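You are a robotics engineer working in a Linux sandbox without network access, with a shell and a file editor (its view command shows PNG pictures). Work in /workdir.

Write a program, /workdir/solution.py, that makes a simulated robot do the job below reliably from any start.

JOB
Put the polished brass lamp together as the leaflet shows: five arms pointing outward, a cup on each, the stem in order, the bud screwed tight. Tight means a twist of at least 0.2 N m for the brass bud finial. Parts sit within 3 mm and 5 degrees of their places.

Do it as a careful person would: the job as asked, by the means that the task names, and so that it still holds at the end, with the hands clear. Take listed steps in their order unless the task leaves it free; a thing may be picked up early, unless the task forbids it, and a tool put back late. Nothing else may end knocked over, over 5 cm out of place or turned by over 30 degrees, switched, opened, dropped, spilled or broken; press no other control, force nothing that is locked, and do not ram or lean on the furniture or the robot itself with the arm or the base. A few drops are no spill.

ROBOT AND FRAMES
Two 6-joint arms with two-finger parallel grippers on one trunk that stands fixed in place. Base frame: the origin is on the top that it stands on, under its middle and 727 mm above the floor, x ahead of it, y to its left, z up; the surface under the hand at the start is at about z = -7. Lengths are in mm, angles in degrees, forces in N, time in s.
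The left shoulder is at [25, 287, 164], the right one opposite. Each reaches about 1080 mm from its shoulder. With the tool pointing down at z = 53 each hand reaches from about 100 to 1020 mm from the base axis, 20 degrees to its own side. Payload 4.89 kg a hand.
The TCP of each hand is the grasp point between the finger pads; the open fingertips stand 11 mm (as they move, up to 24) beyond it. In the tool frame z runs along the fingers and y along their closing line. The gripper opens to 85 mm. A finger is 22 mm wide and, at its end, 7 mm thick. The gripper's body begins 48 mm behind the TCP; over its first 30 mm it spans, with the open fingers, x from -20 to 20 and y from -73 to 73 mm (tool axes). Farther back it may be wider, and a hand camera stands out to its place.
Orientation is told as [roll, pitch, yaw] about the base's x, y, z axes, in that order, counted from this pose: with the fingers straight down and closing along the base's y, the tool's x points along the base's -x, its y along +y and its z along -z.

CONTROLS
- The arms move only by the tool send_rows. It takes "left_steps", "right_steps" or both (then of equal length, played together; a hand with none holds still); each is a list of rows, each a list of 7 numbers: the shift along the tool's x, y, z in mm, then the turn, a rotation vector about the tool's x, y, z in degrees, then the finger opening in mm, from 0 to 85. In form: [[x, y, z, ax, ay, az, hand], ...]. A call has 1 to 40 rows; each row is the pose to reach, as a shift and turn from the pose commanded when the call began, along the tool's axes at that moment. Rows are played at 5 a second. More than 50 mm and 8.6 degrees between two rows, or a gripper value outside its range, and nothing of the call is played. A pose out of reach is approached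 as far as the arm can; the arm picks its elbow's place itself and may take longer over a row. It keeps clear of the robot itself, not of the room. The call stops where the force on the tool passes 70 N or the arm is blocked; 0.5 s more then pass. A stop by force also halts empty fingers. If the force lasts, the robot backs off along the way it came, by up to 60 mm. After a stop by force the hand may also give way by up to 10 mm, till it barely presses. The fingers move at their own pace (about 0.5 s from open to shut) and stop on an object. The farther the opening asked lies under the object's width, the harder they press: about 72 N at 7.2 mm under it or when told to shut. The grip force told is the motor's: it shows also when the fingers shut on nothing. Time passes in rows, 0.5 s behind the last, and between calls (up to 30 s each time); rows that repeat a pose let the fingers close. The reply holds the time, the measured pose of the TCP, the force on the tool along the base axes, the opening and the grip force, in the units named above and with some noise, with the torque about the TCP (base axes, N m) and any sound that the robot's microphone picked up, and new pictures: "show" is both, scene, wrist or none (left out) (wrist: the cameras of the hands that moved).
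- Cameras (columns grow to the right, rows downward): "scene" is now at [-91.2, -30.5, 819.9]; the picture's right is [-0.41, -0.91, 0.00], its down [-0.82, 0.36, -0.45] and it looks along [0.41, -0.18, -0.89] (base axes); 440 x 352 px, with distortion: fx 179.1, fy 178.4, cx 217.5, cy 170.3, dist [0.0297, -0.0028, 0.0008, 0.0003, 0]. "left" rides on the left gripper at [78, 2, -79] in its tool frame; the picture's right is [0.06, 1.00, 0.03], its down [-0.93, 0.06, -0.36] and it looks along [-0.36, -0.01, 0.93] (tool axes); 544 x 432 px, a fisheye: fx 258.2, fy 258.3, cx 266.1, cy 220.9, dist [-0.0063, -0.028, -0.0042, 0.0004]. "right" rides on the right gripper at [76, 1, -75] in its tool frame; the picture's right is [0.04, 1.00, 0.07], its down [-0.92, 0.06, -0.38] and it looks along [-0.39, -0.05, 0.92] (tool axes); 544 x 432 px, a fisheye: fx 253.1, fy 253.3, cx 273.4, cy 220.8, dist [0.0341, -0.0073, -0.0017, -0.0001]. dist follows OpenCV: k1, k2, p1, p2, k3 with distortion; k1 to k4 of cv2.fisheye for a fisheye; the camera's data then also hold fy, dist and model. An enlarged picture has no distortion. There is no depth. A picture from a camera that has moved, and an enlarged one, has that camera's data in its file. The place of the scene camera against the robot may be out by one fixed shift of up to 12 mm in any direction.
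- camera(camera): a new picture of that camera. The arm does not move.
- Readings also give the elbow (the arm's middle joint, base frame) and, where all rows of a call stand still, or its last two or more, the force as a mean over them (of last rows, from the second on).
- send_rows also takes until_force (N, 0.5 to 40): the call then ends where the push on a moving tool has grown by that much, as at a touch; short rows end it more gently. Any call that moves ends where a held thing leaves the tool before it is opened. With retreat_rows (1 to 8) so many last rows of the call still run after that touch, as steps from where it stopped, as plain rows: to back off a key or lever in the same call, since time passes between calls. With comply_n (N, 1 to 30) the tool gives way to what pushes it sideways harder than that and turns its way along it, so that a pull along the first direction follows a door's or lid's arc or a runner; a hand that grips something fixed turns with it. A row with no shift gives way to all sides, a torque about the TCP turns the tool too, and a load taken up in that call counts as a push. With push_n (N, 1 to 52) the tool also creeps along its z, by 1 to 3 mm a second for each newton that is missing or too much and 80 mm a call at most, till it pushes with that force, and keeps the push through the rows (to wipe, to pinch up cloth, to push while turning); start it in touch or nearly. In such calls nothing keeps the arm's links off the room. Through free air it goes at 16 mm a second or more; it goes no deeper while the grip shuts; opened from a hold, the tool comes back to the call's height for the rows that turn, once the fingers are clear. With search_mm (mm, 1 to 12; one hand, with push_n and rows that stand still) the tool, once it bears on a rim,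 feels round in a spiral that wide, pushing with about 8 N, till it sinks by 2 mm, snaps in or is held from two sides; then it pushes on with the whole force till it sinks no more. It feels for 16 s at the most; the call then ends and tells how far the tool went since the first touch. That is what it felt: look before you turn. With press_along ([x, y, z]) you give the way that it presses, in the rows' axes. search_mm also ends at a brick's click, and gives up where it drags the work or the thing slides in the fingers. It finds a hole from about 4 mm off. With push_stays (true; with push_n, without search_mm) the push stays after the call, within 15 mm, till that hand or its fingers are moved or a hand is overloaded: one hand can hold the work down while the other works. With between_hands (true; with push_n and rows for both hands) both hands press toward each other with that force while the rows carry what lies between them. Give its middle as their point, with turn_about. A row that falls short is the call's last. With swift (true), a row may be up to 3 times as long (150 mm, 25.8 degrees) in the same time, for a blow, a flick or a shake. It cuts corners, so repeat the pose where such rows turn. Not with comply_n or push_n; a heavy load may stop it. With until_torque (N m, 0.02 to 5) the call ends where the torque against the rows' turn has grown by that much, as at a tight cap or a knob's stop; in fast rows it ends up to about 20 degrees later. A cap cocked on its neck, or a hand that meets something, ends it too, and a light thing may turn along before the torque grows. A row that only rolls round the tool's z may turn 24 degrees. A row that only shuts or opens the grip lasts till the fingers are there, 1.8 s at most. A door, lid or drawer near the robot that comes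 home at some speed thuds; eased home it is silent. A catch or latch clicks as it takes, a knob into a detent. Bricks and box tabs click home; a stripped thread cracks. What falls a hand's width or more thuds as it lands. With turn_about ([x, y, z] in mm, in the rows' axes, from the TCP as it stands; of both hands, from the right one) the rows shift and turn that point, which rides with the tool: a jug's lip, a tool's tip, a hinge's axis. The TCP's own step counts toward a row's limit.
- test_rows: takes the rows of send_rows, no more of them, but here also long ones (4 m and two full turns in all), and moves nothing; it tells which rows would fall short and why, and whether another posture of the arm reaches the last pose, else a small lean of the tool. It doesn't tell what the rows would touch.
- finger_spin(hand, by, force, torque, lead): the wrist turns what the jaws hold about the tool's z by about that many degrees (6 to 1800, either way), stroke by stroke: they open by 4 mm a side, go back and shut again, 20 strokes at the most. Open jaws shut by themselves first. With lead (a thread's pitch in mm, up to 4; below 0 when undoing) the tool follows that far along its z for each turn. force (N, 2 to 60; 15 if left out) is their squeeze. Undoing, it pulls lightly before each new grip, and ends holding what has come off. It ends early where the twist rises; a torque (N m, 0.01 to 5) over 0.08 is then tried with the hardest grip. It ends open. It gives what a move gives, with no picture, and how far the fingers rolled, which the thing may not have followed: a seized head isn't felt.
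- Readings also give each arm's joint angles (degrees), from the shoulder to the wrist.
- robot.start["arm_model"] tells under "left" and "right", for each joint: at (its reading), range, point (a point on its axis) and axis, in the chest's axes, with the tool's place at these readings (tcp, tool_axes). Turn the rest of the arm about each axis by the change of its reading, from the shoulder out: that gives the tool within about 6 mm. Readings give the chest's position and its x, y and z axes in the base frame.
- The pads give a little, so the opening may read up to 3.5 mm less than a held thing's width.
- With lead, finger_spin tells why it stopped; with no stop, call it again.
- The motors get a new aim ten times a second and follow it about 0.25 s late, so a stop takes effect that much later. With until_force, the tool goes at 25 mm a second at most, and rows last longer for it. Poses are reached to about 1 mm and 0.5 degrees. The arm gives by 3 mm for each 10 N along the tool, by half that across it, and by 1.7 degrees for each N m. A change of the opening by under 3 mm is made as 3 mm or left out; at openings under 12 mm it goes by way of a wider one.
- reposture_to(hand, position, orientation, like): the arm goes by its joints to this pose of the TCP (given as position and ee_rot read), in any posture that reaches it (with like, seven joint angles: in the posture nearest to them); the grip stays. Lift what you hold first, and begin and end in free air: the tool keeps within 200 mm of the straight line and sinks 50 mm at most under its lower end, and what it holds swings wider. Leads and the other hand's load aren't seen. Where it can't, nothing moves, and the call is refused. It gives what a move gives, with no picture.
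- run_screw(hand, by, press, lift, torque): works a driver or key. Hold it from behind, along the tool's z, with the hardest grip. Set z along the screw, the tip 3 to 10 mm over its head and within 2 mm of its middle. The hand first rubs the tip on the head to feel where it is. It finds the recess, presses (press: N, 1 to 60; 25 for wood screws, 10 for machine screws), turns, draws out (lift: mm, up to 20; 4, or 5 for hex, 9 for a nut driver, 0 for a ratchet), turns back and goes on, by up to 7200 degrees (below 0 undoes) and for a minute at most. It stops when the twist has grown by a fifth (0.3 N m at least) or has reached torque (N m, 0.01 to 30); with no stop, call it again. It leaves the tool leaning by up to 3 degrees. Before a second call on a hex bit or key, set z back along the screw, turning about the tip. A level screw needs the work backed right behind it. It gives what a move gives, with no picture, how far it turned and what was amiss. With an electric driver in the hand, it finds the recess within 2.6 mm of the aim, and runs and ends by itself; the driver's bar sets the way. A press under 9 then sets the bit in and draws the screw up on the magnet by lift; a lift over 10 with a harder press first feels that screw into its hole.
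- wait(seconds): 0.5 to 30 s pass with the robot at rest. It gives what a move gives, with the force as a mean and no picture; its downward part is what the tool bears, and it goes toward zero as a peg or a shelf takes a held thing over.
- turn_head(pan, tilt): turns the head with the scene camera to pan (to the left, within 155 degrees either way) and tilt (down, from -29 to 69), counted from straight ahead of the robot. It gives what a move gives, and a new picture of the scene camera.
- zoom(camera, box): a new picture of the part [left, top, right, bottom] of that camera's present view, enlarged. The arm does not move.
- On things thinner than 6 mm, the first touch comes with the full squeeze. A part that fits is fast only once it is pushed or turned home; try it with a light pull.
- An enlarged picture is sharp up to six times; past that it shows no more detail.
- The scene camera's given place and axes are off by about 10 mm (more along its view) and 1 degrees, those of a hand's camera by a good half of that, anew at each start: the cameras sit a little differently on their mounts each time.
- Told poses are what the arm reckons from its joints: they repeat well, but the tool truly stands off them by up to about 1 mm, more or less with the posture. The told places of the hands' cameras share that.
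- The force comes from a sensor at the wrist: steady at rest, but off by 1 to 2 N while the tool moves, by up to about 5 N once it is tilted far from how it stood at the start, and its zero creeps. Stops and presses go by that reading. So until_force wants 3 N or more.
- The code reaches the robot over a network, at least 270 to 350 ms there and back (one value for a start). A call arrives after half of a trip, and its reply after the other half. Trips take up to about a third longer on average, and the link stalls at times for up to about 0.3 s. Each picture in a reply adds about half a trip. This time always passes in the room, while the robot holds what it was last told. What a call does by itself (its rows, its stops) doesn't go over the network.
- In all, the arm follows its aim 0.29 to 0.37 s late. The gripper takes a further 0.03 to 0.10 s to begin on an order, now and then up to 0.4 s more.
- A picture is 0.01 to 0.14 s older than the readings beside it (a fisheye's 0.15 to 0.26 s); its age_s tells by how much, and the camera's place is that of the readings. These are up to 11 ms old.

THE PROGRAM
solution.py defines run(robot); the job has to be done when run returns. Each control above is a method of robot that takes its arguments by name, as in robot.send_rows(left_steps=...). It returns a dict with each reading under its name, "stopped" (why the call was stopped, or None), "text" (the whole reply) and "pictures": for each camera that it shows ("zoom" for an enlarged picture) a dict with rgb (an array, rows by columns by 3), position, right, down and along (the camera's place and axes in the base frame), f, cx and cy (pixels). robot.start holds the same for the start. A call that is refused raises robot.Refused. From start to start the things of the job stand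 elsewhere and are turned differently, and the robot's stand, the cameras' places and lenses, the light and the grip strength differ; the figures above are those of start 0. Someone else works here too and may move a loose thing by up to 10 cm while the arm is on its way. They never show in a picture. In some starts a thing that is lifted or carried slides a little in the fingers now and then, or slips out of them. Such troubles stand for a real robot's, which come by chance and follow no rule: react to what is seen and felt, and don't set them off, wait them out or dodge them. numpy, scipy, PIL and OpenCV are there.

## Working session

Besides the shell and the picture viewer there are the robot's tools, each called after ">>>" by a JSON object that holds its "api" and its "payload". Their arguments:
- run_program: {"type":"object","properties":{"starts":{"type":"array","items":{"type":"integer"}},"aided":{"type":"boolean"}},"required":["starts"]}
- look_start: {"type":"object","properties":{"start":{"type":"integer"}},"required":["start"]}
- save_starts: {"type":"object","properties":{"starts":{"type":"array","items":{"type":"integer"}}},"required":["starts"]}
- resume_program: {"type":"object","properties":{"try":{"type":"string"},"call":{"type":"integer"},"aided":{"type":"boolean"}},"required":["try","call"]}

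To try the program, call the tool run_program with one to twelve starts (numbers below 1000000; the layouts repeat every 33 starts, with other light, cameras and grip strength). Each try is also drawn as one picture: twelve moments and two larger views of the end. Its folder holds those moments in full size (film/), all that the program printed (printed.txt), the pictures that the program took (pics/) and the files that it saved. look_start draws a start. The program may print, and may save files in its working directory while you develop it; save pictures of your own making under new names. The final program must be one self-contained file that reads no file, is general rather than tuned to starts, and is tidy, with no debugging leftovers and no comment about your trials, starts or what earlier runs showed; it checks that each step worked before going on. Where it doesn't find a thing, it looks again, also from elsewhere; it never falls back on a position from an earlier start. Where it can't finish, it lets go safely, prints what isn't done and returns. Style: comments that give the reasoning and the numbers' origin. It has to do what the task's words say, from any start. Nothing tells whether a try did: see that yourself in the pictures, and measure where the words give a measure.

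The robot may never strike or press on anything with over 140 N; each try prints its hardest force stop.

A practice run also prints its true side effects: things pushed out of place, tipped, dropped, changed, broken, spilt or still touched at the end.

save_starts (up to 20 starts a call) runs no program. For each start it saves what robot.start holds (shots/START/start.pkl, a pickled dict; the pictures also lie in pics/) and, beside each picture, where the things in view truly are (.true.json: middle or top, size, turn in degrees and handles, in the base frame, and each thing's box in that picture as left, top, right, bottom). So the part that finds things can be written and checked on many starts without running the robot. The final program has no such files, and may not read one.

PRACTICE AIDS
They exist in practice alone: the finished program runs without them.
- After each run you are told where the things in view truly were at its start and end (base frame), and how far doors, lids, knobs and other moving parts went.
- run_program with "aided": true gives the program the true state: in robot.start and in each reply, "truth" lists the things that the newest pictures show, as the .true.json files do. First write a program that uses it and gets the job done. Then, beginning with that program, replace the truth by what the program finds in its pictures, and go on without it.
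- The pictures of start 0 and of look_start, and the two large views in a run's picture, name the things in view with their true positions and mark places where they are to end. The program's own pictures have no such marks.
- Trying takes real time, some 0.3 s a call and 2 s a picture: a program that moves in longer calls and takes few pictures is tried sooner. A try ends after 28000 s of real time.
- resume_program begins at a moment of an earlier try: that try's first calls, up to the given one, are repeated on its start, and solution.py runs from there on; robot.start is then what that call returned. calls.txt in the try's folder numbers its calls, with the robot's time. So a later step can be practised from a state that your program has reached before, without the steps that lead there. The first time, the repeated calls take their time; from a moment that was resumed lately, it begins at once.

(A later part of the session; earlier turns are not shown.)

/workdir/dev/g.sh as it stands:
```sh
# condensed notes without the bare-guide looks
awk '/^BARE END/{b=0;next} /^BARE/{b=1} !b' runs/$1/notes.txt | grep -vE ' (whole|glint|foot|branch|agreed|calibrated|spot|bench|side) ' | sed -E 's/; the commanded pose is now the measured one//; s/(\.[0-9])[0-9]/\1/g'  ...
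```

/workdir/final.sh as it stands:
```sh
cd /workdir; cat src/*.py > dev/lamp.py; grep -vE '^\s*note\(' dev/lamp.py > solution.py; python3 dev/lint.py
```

```bash
cd /workdir && sh dev/g.sh 047_start6600 200 | head -150
```

```text
21 62s recognise place=[252.8 -243.7 14.7] best=collar [251.5 -240.5 0.8 t0.0 h-0.0] share=0.88 proof=38.6 rival=0.68 in_view=1 propped=False
23 62s recognise place=[206.9 -334.6 14.7] best=column [226.1 -324.6 0.8 t0.0 h-0.0] share=0.81 proof=69 rival=0 in_view=1 propped=False
25 62s recognise place=[497.6 -267.0 5.7] best=ball [499.6 -265.6 -8.2 t0.0 h0.0] share=0.68 proof=20.1 rival=8.0 in_view=1 propped=False
27 62s recognise place=[196.0 -213.1 14.7] best=bud [197.3 -220.9 14.8 t88.6 h-180.0] share=0.85 proof=42.8 rival=0 in_view=1 propped=False
29 62s recognise place=[375.1 -504.2 14.7] best=bowl [364.2 -491.3 1.0 t0.6 h-106.4] share=0.81 proof=83.6 rival=0 in_view=1 propped=False
32 83s recognise place=[295.0 184.2 14.7] best=cup [293.3 173.7 0.8 t0.0 h0.0] share=0.84 proof=71.6 rival=33.6 in_view=1 propped=False
34 83s recognise place=[401.7 187.4 14.7] best=cup [394.2 181.8 0.8 t0.0 h0.0] share=0.87 proof=63.6 rival=13 in_view=1 propped=False
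36 83s recognise place=[388.2 264.7 5.7] best=cup [392.5 243.2 0.8 t0.0 h0.0] share=0.88 proof=71.2 rival=33.4 in_view=1 propped=False
38 83s recognise place=[258.3 263.3 5.7] best=cup [270.8 239.1 0.8 t0.0 h0.0] share=0.88 proof=72.2 rival=7.0 in_view=1 propped=False
41 106s recognise place=[161.5 -583.0 5.7] best=bell [163.7 -570.7 0.1 t24.8 h-97.2] share=0.76 proof=51.1 rival=0 in_view=1 propped=False
44 117s recognise place=[49.9 204.5 5.7] best=cup [47.9 185.1 -8.1 t0.4 h88.1] share=0.8 proof=73 rival=25.6 in_view=1 propped=False
46 117s recognise place=[-144.4 -42.5 5.7] best=ball [-161.2 -35.1 10.7 t90.1 h151.1] share=0.36 proof=-5.5 rival=0 in_view=0.85 propped=False
47 117s pick side=right part=bud T=[195.9 -179.8 30.3 t146.4 h-88.1] out=[0.0 0.0 90.0] cost=214 pitch=-55
48 130s again best=bud [197.6 -220.9 14.8 t88.1 h179.5] moved=[0.2 0.0 0.2] share=0.81 in_view=1
49 138s gripped gap=0 F=[-0.5 -1.0 0.9] off=[0.1 -0.5 -0.2]
Trouble: the fingers shut to 0 mm, which is not the bud's width.
52 150s recognise place=[189.0 -135.4 14.7] best=bud [192.8 -141.8 14.2 t87.7 h21.5] share=0.88 proof=42.6 rival=0 in_view=1 propped=False
53 150s pick side=right part=bud T=[182.8 -99.6 29.2 t137.3 h-76.6] out=[0.0 0.0 90.0] cost=123 pitch=-45
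54 159s again best=bud [192.6 -141.9 14.2 t86.8 h24.4] moved=[-0.1 -0.1 0.4] share=0.89 in_view=1
55 167s gripped gap=29.2 F=[-0.2 -0.8 1.9] off=[-0.2 -0.1 0.2]
56 185s held best=bud [549.9 -150.9 81.0 t0.6 h90.0] moved=[0.3 -0.0 0.3] turn=[-0.0 0.4 0.0] share=0.8 gap=[29.2]
57 199s pick side=right part=arm T=[300.4 41.2 65.3 t152.1 h89.5] out=[0.0 0.0 75.0] cost=260 pitch=-24
58 208s again best=arm [300.4 29.3 36.2 t4.3 h89.4] moved=[0.0 -1.0 -0.0] share=0.62 in_view=0.9
59 215s gripped gap=12 F=[-0.9 -0.9 1.5] off=[-0.4 -0.2 -0.4]
61 236s held best=arm [325.6 -140.1 143.5 t0.8 h-64.3] moved=[-0.1 -0.3 -0.5] turn=[-0.0 0.9 -0.0] share=0.66 gap=[12.0]
62 236s lamp best=foot [312.3 -112.6 1.2 t0.0 h7.6] moved=[0.0 0.3 0.0] share=0.82 n=386
63 245s peck height=0.21 entry=17 offset=[0.0 0.0 0.0] F=[-2.5 0.3 12.2] at=[0.0 0.4]
64 260s placed best=arm [325.2 -140.6 99.7 t2.2 h-63.6] moved=[-0.1 -0.9 -0.2] share=0.76 n=192
65 260s pick side=left part=arm T=[357.3 41.0 65.2 t152.3 h90.1] out=[0.0 0.0 75.0] cost=272 pitch=-24
66 262s again best=arm [356.9 29.5 36.0 t4.0 h89.5] moved=[0.0 -0.7 -0.0] share=0.62 in_view=0.92
67 270s gripped gap=12 F=[0.7 -0.9 0.4] off=[0.5 -0.1 0.1]
69 295s held best=arm [291.4 -134.1 143.9 t0.6 h-136.7] moved=[-0.1 -0.1 -0.4] turn=[0.0 0.6 0.3] share=0.59 gap=[12.0]
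70 295s lamp best=foot [312.4 -113.1 1.0 t0.0 h7.8] moved=[0.1 -0.4 -0.1] share=0.78 n=365
71 304s peck height=0.0549 entry=17 offset=[0.0 0.0 0.0] F=[-0.5 1.3 7.7] at=[0.0 0.2]
72 324s placed best=arm [290.8 -133.8 100.2 t2.6 h-136.1] moved=[0.0 0.0 0.3] share=0.7 n=186
73 324s pick side=left part=arm T=[243.7 41.1 64.7 t153.2 h88.6] out=[0.0 0.0 75.0] cost=249 pitch=-24
74 331s again best=arm [244.7 29.9 36.2 t4.4 h89.4] moved=[0.5 -0.7 -0.0] share=0.72 in_view=0.98
75 339s gripped gap=12 F=[1.3 0.1 -0.1] off=[-0.4 -0.4 -0.6]
77 360s held best=arm [342.2 -108.6 144.1 t0.9 h7.6] moved=[0.0 -0.6 -0.7] turn=[0.0 0.9 0.3] share=0.54 gap=[12.0]
78 360s lamp best=foot [312.9 -112.9 1.0 t0.0 h7.7] moved=[0.4 0.2 -0.0] share=0.7 n=345
79 369s peck height=-0.007 entry=17 offset=[0.0 0.0 0.0] F=[-1.9 1.7 8.7] at=[-0.0 -0.1]
80 376s placed best=arm [342.0 -109.2 100.1 t2.2 h8.8] moved=[-0.5 -0.3 0.2] share=0.6 n=185
81 376s pick side=left part=arm T=[413.1 39.9 64.2 t154.2 h89.4] out=[0.0 0.0 75.0] cost=209 pitch=-24
82 380s again best=arm [412.6 29.6 35.7 t3.6 h89.4] moved=[-0.3 -0.3 -0.0] share=0.72 in_view=0.93
83 387s gripped gap=12 F=[0.7 -0.1 0.3] off=[0.1 0.1 -0.2]
85 401s held best=arm [286.8 -98.2 144.0 t0.4 h151.7] moved=[-0.2 -0.1 -0.1] turn=[-0.1 0.0 -0.0] share=0.47 gap=[12.0]
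86 401s lamp best=foot [312.6 -112.7 1.0 t0.0 h7.6] moved=[-0.2 0.1 0.0] share=0.78 n=334
87 410s peck height=6.3 entry=17 offset=[0.0 0.0 0.0] F=[0.8 -1.0 1.5] at=[-0.2 0.2]
88 415s peck height=5.4 entry=17 offset=[0.3 -0.4 0.0] F=[0.1 -0.4 1.4] at=[-0.2 0.5]
Trouble: the left arm fell short.
Trouble: the left hand caught on something.
89 433s guide best=arm [285.9 -98.0 107.4 t4.5 h151.8] moved=[-0.3 0.4 7.6] share=0.61 n=199
90 433s pick side=left part=arm T=[277.5 -93.2 137.1 t158.5 h151.9] out=[0.0 0.0 60.0] cost=357 pitch=-17
91 437s again best=arm [286.2 -98.0 107.4 t4.4 h152.0] moved=[0.2 -0.1 -0.0] share=0.6 in_view=0.92
92 445s gripped gap=12 F=[1.1 0.3 0.2] off=[-0.6 -0.4 -0.3]
94 459s held best=arm [286.1 -99.0 159.3 t0.3 h151.2] moved=[0.1 -0.3 -0.1] turn=[0.1 0.2 0.1] share=0.37 gap=[12.0]
95 459s lamp best=foot [312.9 -112.7 1.0 t0.0 h7.7] moved=[0.2 -0.0 -0.0] share=0.74 n=322
96 468s peck height=1.0 entry=17 offset=[0.0 0.0 0.0] F=[-0.1 2.2 9.3] at=[0.3 -0.1]
97 478s placed best=arm [285.8 -98.4 100.4 t2.0 h151.7] moved=[-0.6 0.1 0.6] share=0.78 n=195
98 478s pick side=left part=arm T=[187.6 41.9 64.9 t152.8 h88.6] out=[0.0 0.0 75.0] cost=233 pitch=-24
99 482s again best=arm [188.5 30.2 36.1 t4.2 h89.3] moved=[0.6 -1.1 -0.0] share=0.72 in_view=0.92
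100 489s gripped gap=12 F=[0.3 0.3 1.1] off=[0.2 0.0 -0.0]
102 501s held best=arm [318.3 -83.3 144.2 t0.9 h79.9] moved=[0.1 -0.3 -0.7] turn=[0.0 0.7 -0.2] share=0.53 gap=[12.0]
103 501s lamp best=foot [312.9 -112.8 0.9 t0.0 h7.6] moved=[-0.0 -0.1 -0.0] share=0.77 n=310
104 508s peck height=17 entry=17 offset=[0.0 0.0 0.0] F=[0.4 0.8 0.9] at=[-0.2 -0.1]
105 515s peck height=5.8 entry=17 offset=[0.2 0.5 0.0] F=[-0.8 0.3 1.6] at=[-0.0 0.4]
106 519s peck height=5.3 entry=17 offset=[-0.2 0.7 0.0] F=[0.3 -0.5 0.7] at=[0.2 -0.0]
107 524s peck height=6.2 entry=17 offset=[0.4 1.3 0.0] F=[-0.2 -0.2 1.5] at=[-0.5 -0.4]
108 528s peck height=5.2 entry=17 offset=[0.1 -0.2 -0.0] F=[-0.2 -0.2 1.1] at=[0.0 1.0]
109 532s peck height=5.6 entry=17 offset=[-0.3 1.0 0.0] F=[-0.7 -0.4 1.6] at=[0.6 -0.2]
110 536s peck height=5.5 entry=17 offset=[-0.8 0.7 0.0] F=[0.0 -0.3 1.7] at=[0.5 0.2]
111 541s peck height=5.0 entry=17 offset=[0.8 0.0 -0.0] F=[0.4 -0.3 -2.5] at=[-0.5 0.4]
112 545s peck height=5.2 entry=17 offset=[-0.4 0.2 0.0] F=[0.4 4.5 0.4] at=[0.3 0.1]
113 549s peck height=5.5 entry=17 offset=[-0.4 0.8 0.0] F=[0.1 -0.3 0.8] at=[0.5 -0.5]
114 554s peck height=6.2 entry=17 offset=[1.0 0.8 -0.0] F=[-0.5 -0.3 0.6] at=[-0.5 -0.4]
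115 558s peck height=5.1 entry=17 offset=[0.0 1.2 0.0] F=[-0.8 -0.5 1.8] at=[-0.1 -1.1]
116 562s peck height=4.5 entry=17 offset=[-0.5 0.9 0.0] F=[0.4 -0.8 1.0] at=[0.3 -0.7]
117 566s peck height=4.4 entry=17 offset=[-0.2 0.4 0.0] F=[-0.1 -0.5 1.2] at=[-0.1 -0.0]
118 571s peck height=4.4 entry=17 offset=[0.5 -0.2 -0.0] F=[-0.3 -0.7 1.4] at=[-0.5 0.2]
119 575s peck height=4.2 entry=17 offset=[-0.5 0.6 0.0] F=[0.2 -0.4 0.7] at=[0.4 -0.5]
120 580s peck height=4.0 entry=17 offset=[1.0 0.3 -0.0] F=[-1.2 -1.0 1.4] at=[-0.8 -0.1]
121 584s peck height=5.1 entry=17 offset=[0.5 0.0 -0.0] F=[-0.8 -0.6 0.4] at=[-0.3 0.3]
122 588s peck height=4.0 entry=17 offset=[0.1 -0.3 -0.0] F=[-0.4 -0.9 -1.5] at=[0.2 0.5]
Trouble: the arm does not go down to its seat.
124 596s held best=arm [318.8 -85.8 146.0 t3.2 h79.7] moved=[0.3 0.0 1.9] turn=[-0.0 -2.9 -0.1] share=0.47 gap=[12.0]
126 600s held best=arm [318.9 -84.9 144.7 t0.9 h79.5] moved=[0.0 0.5 0.1] turn=[0.1 -0.2 0.1] share=0.5 gap=[12.0]
127 600s lamp best=foot [313.3 -113.3 0.9 t0.0 h7.3] moved=[0.4 -0.5 0.0] share=0.67 n=328
128 609s peck height=0.55 entry=17 offset=[0.0 0.0 0.0] F=[-1.8 2.2 8.9] at=[0.4 -0.5]
129 616s placed best=arm [318.8 -83.2 101.6 t2.4 h79.3] moved=[-0.0 0.7 1.8] share=0.68 n=169
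130 616s pick side=right part=bell T=[162.5 -577.5 25.1 t155.2 h106.1] out=[0.0 0.0 90.0] cost=164 pitch=0
131 621s again best=bell [163.8 -572.0 -0.3 t23.3 h-97.1] moved=[0.0 -1.0 -0.3] share=0.84 in_view=1
132 631s gripped gap=39.9 F=[0.3 0.6 2.1] off=[-0.2 0.4 -0.0]
   STOP send_rows stopped in row 5 (right hand): the held thing left the tool
Trouble: the bell slipped out of the fingers.
133 647s guide best=bell [313.0 -114.0 121.3 t1.2 h7.3] moved=[-0.3 -0.6 22.3] share=0.12 n=136
134 647s guide best=bell [312.9 -113.8 121.8 t0.4 h7.3] moved=[-0.4 -0.4 22.9] share=0.11 n=134
137 651s recognise place=[225.0 -670.7 5.7] best=bell [227.4 -669.0 -8.2 t0.0 h0.0] share=0.82 proof=55.8 rival=24.3 in_view=1 propped=False
138 651s pick side=right part=bell T=[233.5 -668.2 17.1 t142.0 h7.1] out=[0.0 0.0 90.0] cost=225 pitch=-38
139 660s again best=bell [227.3 -669.2 -8.2 t0.0 h0.0] moved=[-0.1 -0.1 0.0] share=0.82 in_view=1
140 669s gripped gap=39.3 F=[0.2 -0.4 3.0] off=[-0.6 0.3 -0.4]
   STOP send_rows stopped in row 7 (right hand): the held thing left the tool
Trouble: the bell slipped out of the fingers.
141 686s guide best=bell [313.3 -113.4 99.0 t0.7 h7.3] moved=[-0.0 -0.0 0.0] share=0.057 n=115
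142 689s guide best=bell [314.6 -112.9 121.4 t0.6 h7.3] moved=[1.2 0.4 22.4] share=0.16 n=138
145 693s recognise place=[220.4 -604.5 5.7] best=bell [243.2 -615.6 14.8 t117.5 h-148.9] share=0.81 proof=59.7 rival=0 in_view=1 propped=False
146 693s pick side=right part=bell T=[243.4 -610.0 28.1 t162.5 h87.7] out=[0.0 0.0 90.0] cost=284 pitch=135
147 701s again best=bell [242.6 -615.6 14.9 t117.7 h-148.4] moved=[-0.6 -0.1 0.0] share=0.82 in_view=1
148 709s gripped gap=39.7 F=[0.0 1.1 1.0] off=[0.0 -0.4 0.1]
149 726s held best=bell [379.2 -324.3 112.7 t117.1 h90.9] moved=[0.0 -0.0 0.4] turn=[0.0 0.2 -0.0] share=0.78 gap=[39.7]
150 740s pick side=right part=bell T=[398.1 -335.6 30.0 t106.5 h147.7] out=[0.0 0.0 90.0] cost=377 pitch=-44
151 748s again best=bell [379.5 -322.4 23.9 t117.8 h90.6] moved=[0.0 1.1 0.0] share=0.84 in_view=1
152 756s gripped gap=39.3 F=[0.1 1.5 -0.1] off=[0.0 -0.0 -0.5]
153 768s held best=bell [313.1 -112.9 300.9 t1.1 h-173.0] moved=[-0.0 -0.0 0.6] turn=[-0.0 -0.9 0.0] share=0.71 gap=[39.3]
154 768s lamp best=foot [312.6 -113.3 1.0 t0.0 h7.3] moved=[-0.7 0.0 0.0] share=0.86 n=266
155 783s peck height=-0.41 entry=147 offset=[0.0 0.0 0.0] F=[0.0 0.4 -0.4] at=[0.2 0.3]
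156 794s placed best=bell [312.7 -113.8 98.7 t0.1 h7.3] moved=[0.0 -0.4 -0.2] share=0.7 n=121
157 794s pick side=right part=ball T=[502.0 -271.9 19.3 t142.0 h-69.8] out=[0.0 0.0 90.0] cost=41.7 pitch=-38
158 797s again best=ball [498.8 -264.3 -8.2 t0.0 h-0.0] moved=[-0.8 1.2 0.0] share=0.87 in_view=1
159 806s gripped gap=37.6 F=[0.5 0.6 0.7] off=[0.2 -0.4 -0.4]
160 813s held best=ball [312.9 -113.6 305.4 t4.5 h37.1] moved=[1.0 -0.3 -0.3] turn=[0.0 -4.5 -0.0] share=0.76 gap=[37.2]
161 816s held best=ball [313.4 -113.0 305.6 t0.2 h37.6] moved=[0.4 -0.0 -0.6] turn=[0.0 0.1 -0.0] share=0.88 gap=[37.2]
162 816s lamp best=foot [312.8 -113.4 1.0 t0.0 h7.3] moved=[0.2 -0.0 0.0] share=0.72 n=411
163 832s peck height=0.48 entry=143 offset=[0.0 0.0 0.0] F=[-2.0 3.1 13.9] at=[0.1 0.1]
164 842s placed best=ball [313.2 -113.6 124.8 t0.8 h7.3] moved=[0.3 -0.1 -0.2] share=0.81 n=74
165 842s pick side=right part=column T=[228.3 -321.8 63.6 t160.0 h52.9] out=[0.0 0.0 90.0] cost=180 pitch=-20
166 852s again best=column [226.5 -324.4 0.8 t0.0 h-0.0] moved=[0.3 0.2 0.0] share=0.89 in_view=1
167 860s gripped gap=29.2 F=[-0.1 0.1 0.4] off=[0.1 0.1 -0.2]
168 869s held best=column [313.7 -112.8 310.5 t0.5 h107.2] moved=[-0.5 0.2 0.0] turn=[0.1 0.5 -0.0] share=0.86 gap=[29.2]
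169 869s lamp best=foot [313.0 -113.4 1.0 t0.0 h7.3] moved=[0.1 0.0 -0.0] share=0.78 n=393
170 883s peck height=0.12 entry=108 offset=[0.0 0.0 0.0] F=[-0.6 0.5 0.7] at=[0.2 -0.4]
171 893s placed best=column [313.5 -113.9 152.9 t0.0 h7.3] moved=[0.5 -0.5 -0.1] share=0.8 n=168
172 893s pick side=right part=bowl T=[364.2 -491.0 42.3 t179.4 h88.6] out=[0.0 0.0 90.0] cost=108 pitch=0
173 897s again best=bowl [364.1 -490.3 1.0 t0.6 h-106.4] moved=[-0.0 1.0 0.0] share=0.72 in_view=1
174 905s gripped gap=19.9 F=[-0.4 0.4 0.7] off=[-0.0 0.5 -0.6]
175 914s held best=bowl [313.2 -113.0 310.0 t1.0 h-42.8] moved=[-0.5 0.4 0.1] turn=[0.0 0.8 0.0] share=0.87 gap=[19.9]
176 914s lamp best=foot [312.4 -113.3 1.0 t0.0 h7.3] moved=[-0.6 0.1 -0.0] share=0.88 n=330
177 926s peck height=0.074 entry=62.6 offset=[0.0 0.0 0.0] F=[-1.2 -1.5 8.2] at=[0.7 0.2]
178 933s placed best=bowl [312.8 -112.8 205.1 t0.3 h7.3] moved=[0.3 0.4 0.0] share=0.79 n=220
179 933s pick side=right part=collar T=[253.2 -241.9 27.2 t165.0 h-39.1] out=[0.0 0.0 90.0] cost=126 pitch=-15
180 941s again best=collar [251.7 -240.4 0.8 t0.0 h-0.0] moved=[0.2 0.0 -0.0] share=0.91 in_view=1
181 949s gripped gap=31.5 F=[-0.4 0.5 -0.1] off=[0.2 0.3 -0.7]
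182 958s held best=collar [311.9 -113.3 299.6 t0.2 h-42.7] moved=[-0.3 0.1 -0.4] turn=[-0.0 -0.0 0.0] share=0.8 gap=[31.5]
183 958s lamp best=foot [312.8 -113.6 1.0 t0.0 h7.3] moved=[0.4 -0.3 0.0] share=0.87 n=307
184 968s peck height=0.34 entry=28.6 offset=[0.0 0.0 0.0] F=[-1.6 1.8 11.1] at=[0.3 0.0]
185 974s placed best=collar [313.0 -113.4 239.1 t0.1 h7.3] moved=[0.1 0.2 0.0] share=0.8 n=80
186 974s pick side=right part=bud T=[549.8 -150.6 42.4 t180.0 h-90.0] out=[0.0 0.0 90.0] cost=19.9 pitch=0
187 977s again best=bud [550.2 -150.7 -8.2 t0.0 h0.0] moved=[0.4 -0.1 -0.0] share=0.82 in_view=1
188 985s gripped gap=29.6 F=[-0.4 0.2 1.0] off=[0.3 -0.0 -0.0]
189 992s held best=bud [312.9 -113.8 307.0 t0.3 h17.0] moved=[-0.5 -0.3 -0.3] turn=[0.1 0.3 0.0] share=0.73 gap=[29.6]
190 992s lamp best=foot [313.0 -113.8 1.0 t0.0 h7.3] moved=[0.2 -0.1 0.0] share=0.88 n=282
```

```bash
cd /workdir && sh final.sh | grep -v '^word'; sh final.sh | grep '^word' | head -30; wc solution.py; awk 'length>120' solution.py | wc -l; grep -n "note(\|open(\|truth\|pickle\|imwrite" solution.py; sed -n 1,420p solution.py
```

```text
unused top []
unused attrs set()
unused in edges {'eye'}
unused in edges {'eye'}
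unused in find_mat {'score'}
unused in move_away {'moved'}
2281 lines
word 10 tries that step another way.
word 429 """For each direction of the normal, a map of how near (within 3 pixels) a clear edge runs."""
word 561 # The robot's body. Lengths are those of robot.start["arm_model"] for the right
word 629 """Joint angles for tool poses, with the elbow up as at the start; NaN where out of reach."""
word 668 # in the mat's top, x runs across the mat to the back wall. Measured on rectified pictures.
word 722 self.robot, self.reading = robot, robot.start
word 909 if part:   # it may start in touch with a neighbour, but must not be lifted into anything
word 953 def straight(self, goal, step, start=None):
word 955 start = self.aim if start is None else start
word 956 way = inv(start) @ goal
word 959 return list(start @ pose(share * shift, rot(share * turn)))
word 978 start, goal, self.way_out = self.aim, self.way_out, None
word 979 if goal is None or norm(way := (goal - start)[:3, 3]) < 5:
word 983 if self.feel(self.straight(pose(way) @ start, 5), 15) > 8:
word 987 self.feel(self.straight(start, 3), 30)
word 1004 start, obstacles, random = self.q, self.obstacles() + [self.other.body()], self.rig.random
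word 1005 ends = np.array([start, goal])
word 1013 free &= self.is_posture(q) | (norm((q - start) * LEVERS) < 60)
word 1023 trees, trail = ([[start]], [[goal]]), self.trail[:-1]
word 1031 grow(one, np.clip(start + random.random() * (goal - start) + detour, JOINT_LOW, JOINT_HIGH))
word 1166 run = np.cumsum(np.moveaxis(braid, axis, 0), 1)
word 1167 run = run[:2 * spare + 1] if inward > 0 else run[sides[axis]:]
word 1168 score += np.moveaxis(run[:, sides[1 - axis]:] - run[:, :2 * spare + 1], 0, axis) / (2 * sides.sum())
word 1475 """A first idea of the bench from the pictures at the start. If need be, the head looks about for more."""
word 1476 views = [View(picture) for picture in rig.robot.start["pictures"].values()]
word 2223 """Does a job, such as a step, and after trouble tries it other ways."""
word 2264 def run(robot):
  2280  15740 118426 solution.py
0
"""Puts the brass branch lamp together as its leaflet shows.

The order is the leaflet's: five arms into the foot's sockets; bell, ball, column, bowl and
collar over the rod; the bud screwed tight; a cup onto each arm. The lamp's arms are called
branches here, to tell them from the robot's.

The hand cameras find every part by fitting its shape to the edges in their pictures. A part is
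measured before it is gripped, in the fingers, and once more in its place; the last millimetres
are gone by feel. A step that fails raises Trouble, after which the program looks about anew and
tries that step another way.
"""
import collections
import contextlib
import itertools
from functools import cached_property, lru_cache, partial

import cv2
import numpy as np
from scipy import ndimage
from scipy.linalg import block_diag
from scipy.spatial.distance import cdist
from scipy.spatial.transform import Rotation

# ----------------------------------------------------------------------------
# Geometry. Poses are 4 x 4 matrices in the base frame; mm and degrees.
# ----------------------------------------------------------------------------

EX, EY, UP = np.eye(3)
HANDS = ("left", "right")
DOWN = np.diag([-1.0, 1.0, -1.0])  # the tool's axes at roll = pitch = yaw = 0


def norm(v):
    return np.sqrt(np.einsum("...i,...i", v, v))


def unit(v):
    v = np.asarray(v, float)
    return v / np.maximum(norm(v), 1e-9)[..., None]


def rot(vector):
    return Rotation.from_rotvec(np.array(vector, float), degrees=True).as_matrix()


def rotvec(matrix):
    return Rotation.from_matrix(matrix).as_rotvec(degrees=True)


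def pose(position=(0, 0, 0), axes=np.eye(3)):
    """One pose, or a stack of them if either argument is a stack."""
    position = np.asarray(position, float)
    T = np.zeros(np.broadcast_shapes(position.shape[:-1], axes.shape[:-2]) + (4, 4))
    T[..., :3, :3], T[..., :3, 3], T[..., 3, 3] = axes, position, 1
    return T


def apply(T, points):
    return np.asarray(points, float) @ T[:3, :3].T + T[:3, 3]


def into(T, points):
    """The points as seen from the frame T."""
    return (np.asarray(points, float) - T[:3, 3]) @ T[:3, :3]


def axes_along(z, x=None):
    """Axes with the given z, and with x as near to the given one as can be."""
    z = unit(z)
    if x is None:
        x = EX if abs(z[0]) < 0.9 else EY
    y = unit(np.cross(z, x))
    return np.stack([np.cross(y, z), y, z], -1)


def angle(a, b):
    return np.degrees(np.arccos(np.clip(np.sum(unit(a) * unit(b), -1), -1, 1)))


def heading(v):
    return np.degrees(np.arctan2(v[..., 1], v[..., 0]))


def grid(xs, ys, z=0.0):
    x, y = np.meshgrid(xs, ys, indexing="ij")
    return np.stack([x, y, np.full(x.shape, float(z))], -1)


def box_distance(points, low, high):
    """Signed distance from an axis-aligned box."""
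    d = np.maximum(np.asarray(low) - points, points - np.asarray(high))
    return norm(np.maximum(d, 0)) + np.minimum(d.max(-1), 0)


def segment_distance(points, a, b):
    a, b = np.asarray(a, float), np.asarray(b, float)
    t = np.clip((points - a) @ (b - a) / ((b - a) @ (b - a)), 0, 1)
    return norm(points - a - t[..., None] * (b - a))


inv = np.linalg.inv

# ----------------------------------------------------------------------------
# The lamp's parts. Each shape tells its signed distance (for clearance and for
# what hides what) and the edges that a camera at `eye` would see of it.
# ----------------------------------------------------------------------------


def along_line(a, b, spacing):
    """Evenly spaced edge samples from a to b, as rows of point and tangent."""
    n = max(1, round(norm(b - a) / spacing))
    t = (np.arange(n)[:, None] + 0.5) / n
    return np.hstack([a + t * (b - a), np.tile(unit(b - a), (n, 1))])


class Turned:
    """A solid of revolution about z, from its section as (radius, height)."""

    CELL = 0.2     # mm; resolution of the distance table
    CREASE = 42    # polished brass shows no line where the section bends less

    def __init__(self, section, spacing=2.0, at=(0, 0, 0)):
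        self.section, self.spacing, self.at = np.array(section, float), spacing, np.array(at, float)
        step = unit(np.roll(self.section, -1, 0) - self.section)
        self.normals = np.c_[step[:, 1], -step[:, 0]]
        self.sharp = angle(step, np.roll(step, 1, 0)) > self.CREASE
        counts = [max(16, round(2 * np.pi * r / spacing)) if r else 0 for r, _ in self.section]
        self.corner = np.repeat(np.arange(len(counts)), counts)
        turn = np.concatenate([np.linspace(0, 2 * np.pi, n, endpoint=False) for n in counts])
        (r, z), c, s = self.section[self.corner].T, np.cos(turn), np.sin(turn)
        self.outward = np.c_[c, s]
        self.rings = np.c_[r * c, r * s, z, -s, c, 0 * z]
        self.low = np.array([0, self.section[:, 1].min() - 20])
        self.high = self.section.max(0) + 20
        lines = [along_line(*np.insert(pair, 1, 0, 1), 8)[:, :3] for pair in zip(self.section, self.section[1:])]
        self.skin = np.vstack([self.rings[::4, :3], *lines]) + self.at

    @cached_property
    def table(self):
        solid = np.zeros(np.ceil((self.high - self.low) / self.CELL).astype(int)[::-1] + 1, np.uint8)
        cv2.fillPoly(solid, [np.round((self.section - self.low) / self.CELL).astype(np.int32)], 1)
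        depth = np.maximum(ndimage.distance_transform_edt(solid) - 1, 0)
        return (ndimage.distance_transform_edt(1 - solid) - depth) * self.CELL

    def distance(self, points):
        p = points - self.at
        r, z = np.hypot(p[..., 0], p[..., 1]), p[..., 2]
        rc, zc = np.minimum(r, self.high[0]), np.clip(z, self.low[1], self.high[1])
        near = self.table[((zc - self.low[1]) / self.CELL + 0.5).astype(int), (rc / self.CELL + 0.5).astype(int)]
        # Beyond the table, which ends 20 mm from the solid, this is a close lower bound.
        beyond = np.hypot(r - rc, z - zc)
        return np.where(beyond > 0, np.sqrt(near ** 2 + beyond * (beyond + 40)), near)

    def edges(self, eye):
        eye = eye - self.at
        (r, z), (nr, nz) = self.section.T, self.normals.T
        offset = nz * (eye[2] - z) - nr * r   # a face is seen where offset + nr * reach > 0
        reach = self.outward @ eye[:2]
        after, before = (offset[i] + nr[i] * reach > 0 for i in (self.corner, self.corner - 1))
        rows = [self.rings[(after != before) | (after & self.sharp[self.corner])]]
        rho = np.hypot(eye[0], eye[1])
        for i in np.flatnonzero(np.abs(offset[:-1]) < np.abs(nr[:-1]) * rho):
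            for side in (1, -1):   # the two lines where a cone turns away from the eye
                turn = np.arctan2(eye[1], eye[0]) + side * np.arccos(-offset[i] / (nr[i] * rho))
                ends = [np.array([r[k] * np.cos(turn), r[k] * np.sin(turn), z[k]]) for k in (i, i + 1)]
                rows.append(along_line(*ends, self.spacing))
        return np.vstack(rows) + np.r_[self.at, 0, 0, 0]


class Block:
    def __init__(self, low, high):
        self.low, self.high = np.array(low, float), np.array(high, float)
        self.skin = np.array(list(itertools.product(*zip(self.low, self.high))))

    @cached_property
    def lines(self):
        return np.vstack([along_line(a, b, 2.0) for a, b in itertools.combinations(self.skin, 2)
                          if np.count_nonzero(a - b) == 1])

    def distance(self, points):
        return box_distance(points, self.low, self.high)

    def edges(self, eye):
        return self.lines


class Tube:
    def __init__(self, a, b, radius):
        self.a, self.b, self.radius = np.array(a, float), np.array(b, float), radius
        self.line = along_line(self.a, self.b, 2.5)
        self.skin = np.vstack([end + radius * side * np.eye(3) for end in (self.a, self.b) for side in (1, -1)])

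    def distance(self, points):
        return segment_distance(points, self.a, self.b) - self.radius

    def edges(self, eye):
        side = np.r_[self.radius * unit(np.cross(self.b - self.a, eye - self.a)), 0, 0, 0]
        return np.vstack([self.line + side, self.line - side])


class Outline:
    """A closed line on a face, such as the mouth of a socket."""

    def __init__(self, corners, spacing):
        self.lines = np.vstack([along_line(a, b, spacing) for a, b in zip(corners, np.roll(corners, -1, 0))])

    def edges(self, eye):
        return self.lines


class Shape:
    """A part: its solids, the lines on them, and a ball (centre, radius) round it."""

    def __init__(self, name, solids, outlines=()):
        self.name, self.solids, self.outlines = name, solids, list(outlines)
        self.skin = np.vstack([s.skin for s in solids])
        self.centre = (self.skin.min(0) + self.skin.max(0)) / 2
        if len(solids) == 1 and isinstance(solids[0], Turned):
            self.centre[:2] = 0
        self.height, self.radius = self.skin[:, 2].max(), norm(self.skin - self.centre).max()
        self.march = 0.7 + min(1.8 * self.radius, 110) * np.linspace(0, 1, 32) ** 1.7

    def distance(self, points):
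        return np.min([s.distance(points) for s in self.solids], 0)

    @lru_cache(256)
    def edges(self, eye):
        """Points and tangents of the edges that the part itself doesn't hide."""
        eye = np.array(eye)
        rows = np.vstack([s.edges(eye) for s in self.solids + self.outlines])
        rays = rows[:, None, :3] + self.march[:, None] * unit(eye - rows[:, :3])[:, None]
        rows = rows[self.distance(rays).min(1) > -0.3]
        # Rings seen edge on fall on one line, which must count only once.
        seen_at = unit(rows[:, :3] - eye) * norm(self.centre - eye)
        rows = rows[np.sort(np.unique((seen_at / 1.3).round(), axis=0, return_index=True)[1])]
        return rows[:, :3], rows[:, 3:]


def turned_part(name, section):
    return Shape(name, [Turned(section)])


# Sections measured on enlarged side views. Each part's origin is the middle of
# the face that it stands on in the finished lamp.
BORE = 4.6
BELL = turned_part("bell", [(BORE, 0), (20, 0), (20, 9), (15.5, 13), (10.8, 22.5), (13, 26), (BORE, 26)])
BALL = turned_part("ball", [(BORE, 0), (11, 0), (16, 4), (19, 10), (19, 18), (16, 24), (11, 28), (BORE, 28)])
COLUMN = turned_part("column", [(BORE, 0), (15, 0), (15, 8), (10, 11), (10, 22), (13, 26), (10, 30), (10, 41),
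                                (15, 44), (15, 52), (BORE, 52)])
BOWL = turned_part("bowl", [(BORE, 0), (17, 0), (17, 3), (32, 6.3), (44, 16), (47, 18), (44, 18), (32, 9),
                            (11, 5.5), (10, 8), (10, 34), (BORE, 34)])
COLLAR = turned_part("collar", [(BORE, 0), (11, 0), (16, 3), (16, 13), (11, 16), (BORE, 16)])
BUD = turned_part("bud", [(0, 16), (4.2, 16), (4.2, 0), (14, 0), (14, 12.3), (7.8, 16), (8.2, 20.5), (14, 28),
                          (15, 35), (11.3, 45), (5.5, 55.5), (0, 64.3)])
CUP = turned_part("cup", [(0, 10), (4, 10), (4, 0), (10.8, 0), (10.5, 3), (7.6, 5), (7.6, 10), (16.5, 13),
                          (19.4, 16), (20, 26), (18, 26), (16, 18), (0, 18)])

# The foot: a hub with five square sockets, and the rod with its threaded tip.
HUB_TOP, ROD_TOP, SOCKET_RING, SOCKET = 98.0, 266.6, 30.0, 8.5
MOUTHS = [Outline(apply(pose(axes=rot(72 * k * UP)) @ pose((SOCKET_RING, 0, HUB_TOP)),
                        SOCKET / 2 * np.array([(1, 1, 0), (-1, 1, 0), (-1, -1, 0), (1, -1, 0)])), 1.5)
          for k in range(5)]
FOOT = Shape("foot", [Turned(
    [(0, 0), (68, 0), (68, 5.8), (60, 9), (58, 14), (44, 20), (30, 30), (18, 42), (15, 52), (21, 58), (15, 66),
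     (22, 76), (43, 76), (43, HUB_TOP), (3.9, HUB_TOP), (3.9, ROD_TOP - 0.9), (3, ROD_TOP), (0, ROD_TOP)],
    3.0)], MOUTHS)
PLAIN_FOOT = Shape("foot", FOOT.solids)
SOCKETS = Shape("sockets", [Tube(HUB_TOP * UP, ROD_TOP * UP, 3.9)], MOUTHS)   # all that shows how the foot is turned

# One of the lamp's five arms, called a branch here to tell it from the robot's:
# a square peg under a block, a bent tube, and a plate with a pin for the cup.
# Its origin is the root of the peg, and x points outward.
PEG, PIN, PIN_LENGTH = 17.0, np.array([74.4, 0, 19.6]), 8.9
BENDS = [(12.7, 0, 11.4), (24.1, 0, 8.4), (34.5, 0, -6.7), (48.2, 0, -14.5), (63.7, 0, -10.8), (74.4, 0, 2.3),
         (74.4, 0, 15.6)]
BRANCH = Shape("arm", [
    Block((-4, -4, -PEG), (4, 4, 0)), Block((-4.5, -5.5, 0), (12.9, 5.5, 20.7)),
    Turned([(0, -4.2), (8, -4.2), (8.55, -3.95), (8.8, -3.4), (8.8, -0.8), (8.55, -0.25), (8, 0), (4.2, 0),
            (3.6, 0.25), (3.4, 0.8), (3.4, 7.2), (2.2, PIN_LENGTH), (0, PIN_LENGTH)], 1.5, PIN),
    *(Tube(a, b, 3.85) for a, b in zip(BENDS, BENDS[1:]))])


class Balls:
    """A solid made of balls, given as rows of centre and radius."""

    def __init__(self, rows):
        self.rows = rows
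        self.skin = np.vstack([rows[:, :3] + rows[:, 3:], rows[:, :3] - rows[:, 3:]])

    def distance(self, points):
        batches = np.array_split(points.reshape(-1, 3), 1 + points.size // 6000)   # keeps the memory small
        gaps = [(cdist(batch, self.rows[:, :3]) - self.rows[:, 3]).min(1) for batch in batches]
        return np.concatenate(gaps).reshape(points.shape[:-1])


class Thing:
    """A shape at a pose. `margin` is how far out that pose may be; `grip` tells how it is held, if it is."""

    def __init__(self, shape, T=np.eye(4), margin=0.0, grip=None):
        self.shape, self.T, self.margin, self.grip = shape, T, margin, grip

    @property
    def centre(self):
        return apply(self.T, self.shape.centre)

    @property
    def skin(self):
        return apply(self.T, self.shape.skin)

    @property
    def axis(self):
        return self.T[:3, 2]

    @property
    def pegged(self):
        """Whether it is a branch that stands in a hole."""
        return self.shape is BRANCH and angle(self.axis, UP) < 15

    def distance(self, points):
        return self.shape.distance(into(self.T, points)) - self.margin

    def hides(self, eye, points):
        """Which of the points it keeps from the eye: each ray walks on by its distance from it."""
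        ray, length = unit(points - eye), norm(points - eye)
        middle = ray @ (self.centre - eye)
        half = np.sqrt(np.maximum((self.shape.radius + self.margin) ** 2 - norm(self.centre - eye) ** 2
                                  + middle ** 2, 0))
        gone, end = np.maximum(middle - half, 0), np.minimum(middle + half, length - 1.5)
        hidden, walking = np.zeros(len(points), bool), np.flatnonzero(gone < end)
        for _ in range(24):
            if len(walking):
                free = self.distance(eye + gone[walking, None] * ray[walking])
                hidden[walking] = free < 0.1
                gone[walking] += np.maximum(free, 1)
                walking = walking[~hidden[walking] & (gone[walking] < end[walking])]
        return hidden

# ----------------------------------------------------------------------------
# Seeing. Polished brass mirrors the mat and the room, so its colour says
# little; parts are known by their edges, and placed by fitting their shapes.
# ----------------------------------------------------------------------------

FINE = (3, 2, 1.5, 1, 1, 0.7, 0.7)   # mm; how far each round of a fit looks for edges


def sample(image, uv):
    """Bilinear look-up of an image at an (n, m, 2) array of pixels."""
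    return cv2.remap(image, uv.astype(np.float32), None, cv2.INTER_LINEAR)


class View:
    """A picture with its camera. `mount` corrects the camera's told place."""

    BINS = 12   # edge directions that the coarse search tells apart

    def __init__(self, picture, mount=np.eye(4), blockers=()):
        self.picture, self.rgb = picture, picture["rgb"]
        self.told = pose(picture["position"], axes_along(picture["along"], picture["right"]))
        self.T = self.told @ mount
        self.size = np.array(self.rgb.shape[1::-1])
        self.focal = np.array([picture["f"], picture.get("fy", picture["f"])])
        self.middle = np.array([picture["cx"], picture["cy"]])
        self.blockers = list(blockers)   # the things that may stand before what is looked for

    @property
    def eye(self):
        return self.T[:3, 3]

    def pixels(self, p):
        """Pixels of points in the camera's own frame, after OpenCV's lens models."""
        model = self.picture.get("model")
        if model == "fisheye":
            r = np.hypot(p[..., 0], p[..., 1]) + 1e-9
            t = np.arctan2(r, p[..., 2])
            bent = t * np.polyval([*self.picture["dist"][::-1], 1], t * t)
            xy = p[..., :2] * np.where(t < 1.0, bent / r, 99)[..., None]   # black beyond 1 rad
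        else:
            xy = p[..., :2] / np.maximum(p[..., 2:], 1e-3)
            if model:
                k1, k2 = self.picture["dist"][:2]   # the other terms are under a pixel
                r2 = np.minimum(np.sum(xy * xy, -1, keepdims=True), 4)
                xy = xy * (1 + k1 * r2 + k2 * r2 * r2)
        return xy * self.focal + self.middle

    def project(self, points):
        return self.pixels(into(self.T, points))

    def within(self, uv, border=3):
        return np.all((uv > border) & (uv < self.size - 1 - border), -1)

    def sees(self, points, border=3):
        seen = self.within(self.project(points), border)
        for thing in self.blockers:
            seen[seen] = ~thing.hides(self.eye, points[seen])
        return seen

    def scale(self, point):
        """Pixels to the millimetre at a point."""
        p = into(self.T, point)
        return self.focal[0] / max(norm(p) if self.picture.get("model") == "fisheye" else p[2], 1)

    @cached_property
    def channels(self):
        """Log brightness and two log colour ratios: a shadow changes only the first."""
        r, g, b = np.log(cv2.GaussianBlur(self.rgb.astype(np.float32), (0, 0), 0.8) + 16).transpose(2, 0, 1)
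        return np.dstack([(r + g + b) / 3, 1.5 * (r - g), 1.5 * (g - b)])

    @cached_property
    def slopes(self):
        """The channels' slopes along columns and rows."""
        return [cv2.Sobel(self.channels, cv2.CV_32F, *d, scale=1 / 8) for d in ((1, 0), (0, 1))]

    @cached_property
    def gradient(self):
        """The slopes in units of the picture's grain."""
        gx, gy = self.slopes
        grain = max(np.median(np.sqrt((gx * gx + gy * gy).sum(-1))[::4, ::4]), 0.003)
        return gx / grain, gy / grain

    def shrunk(self, point, scale):
```

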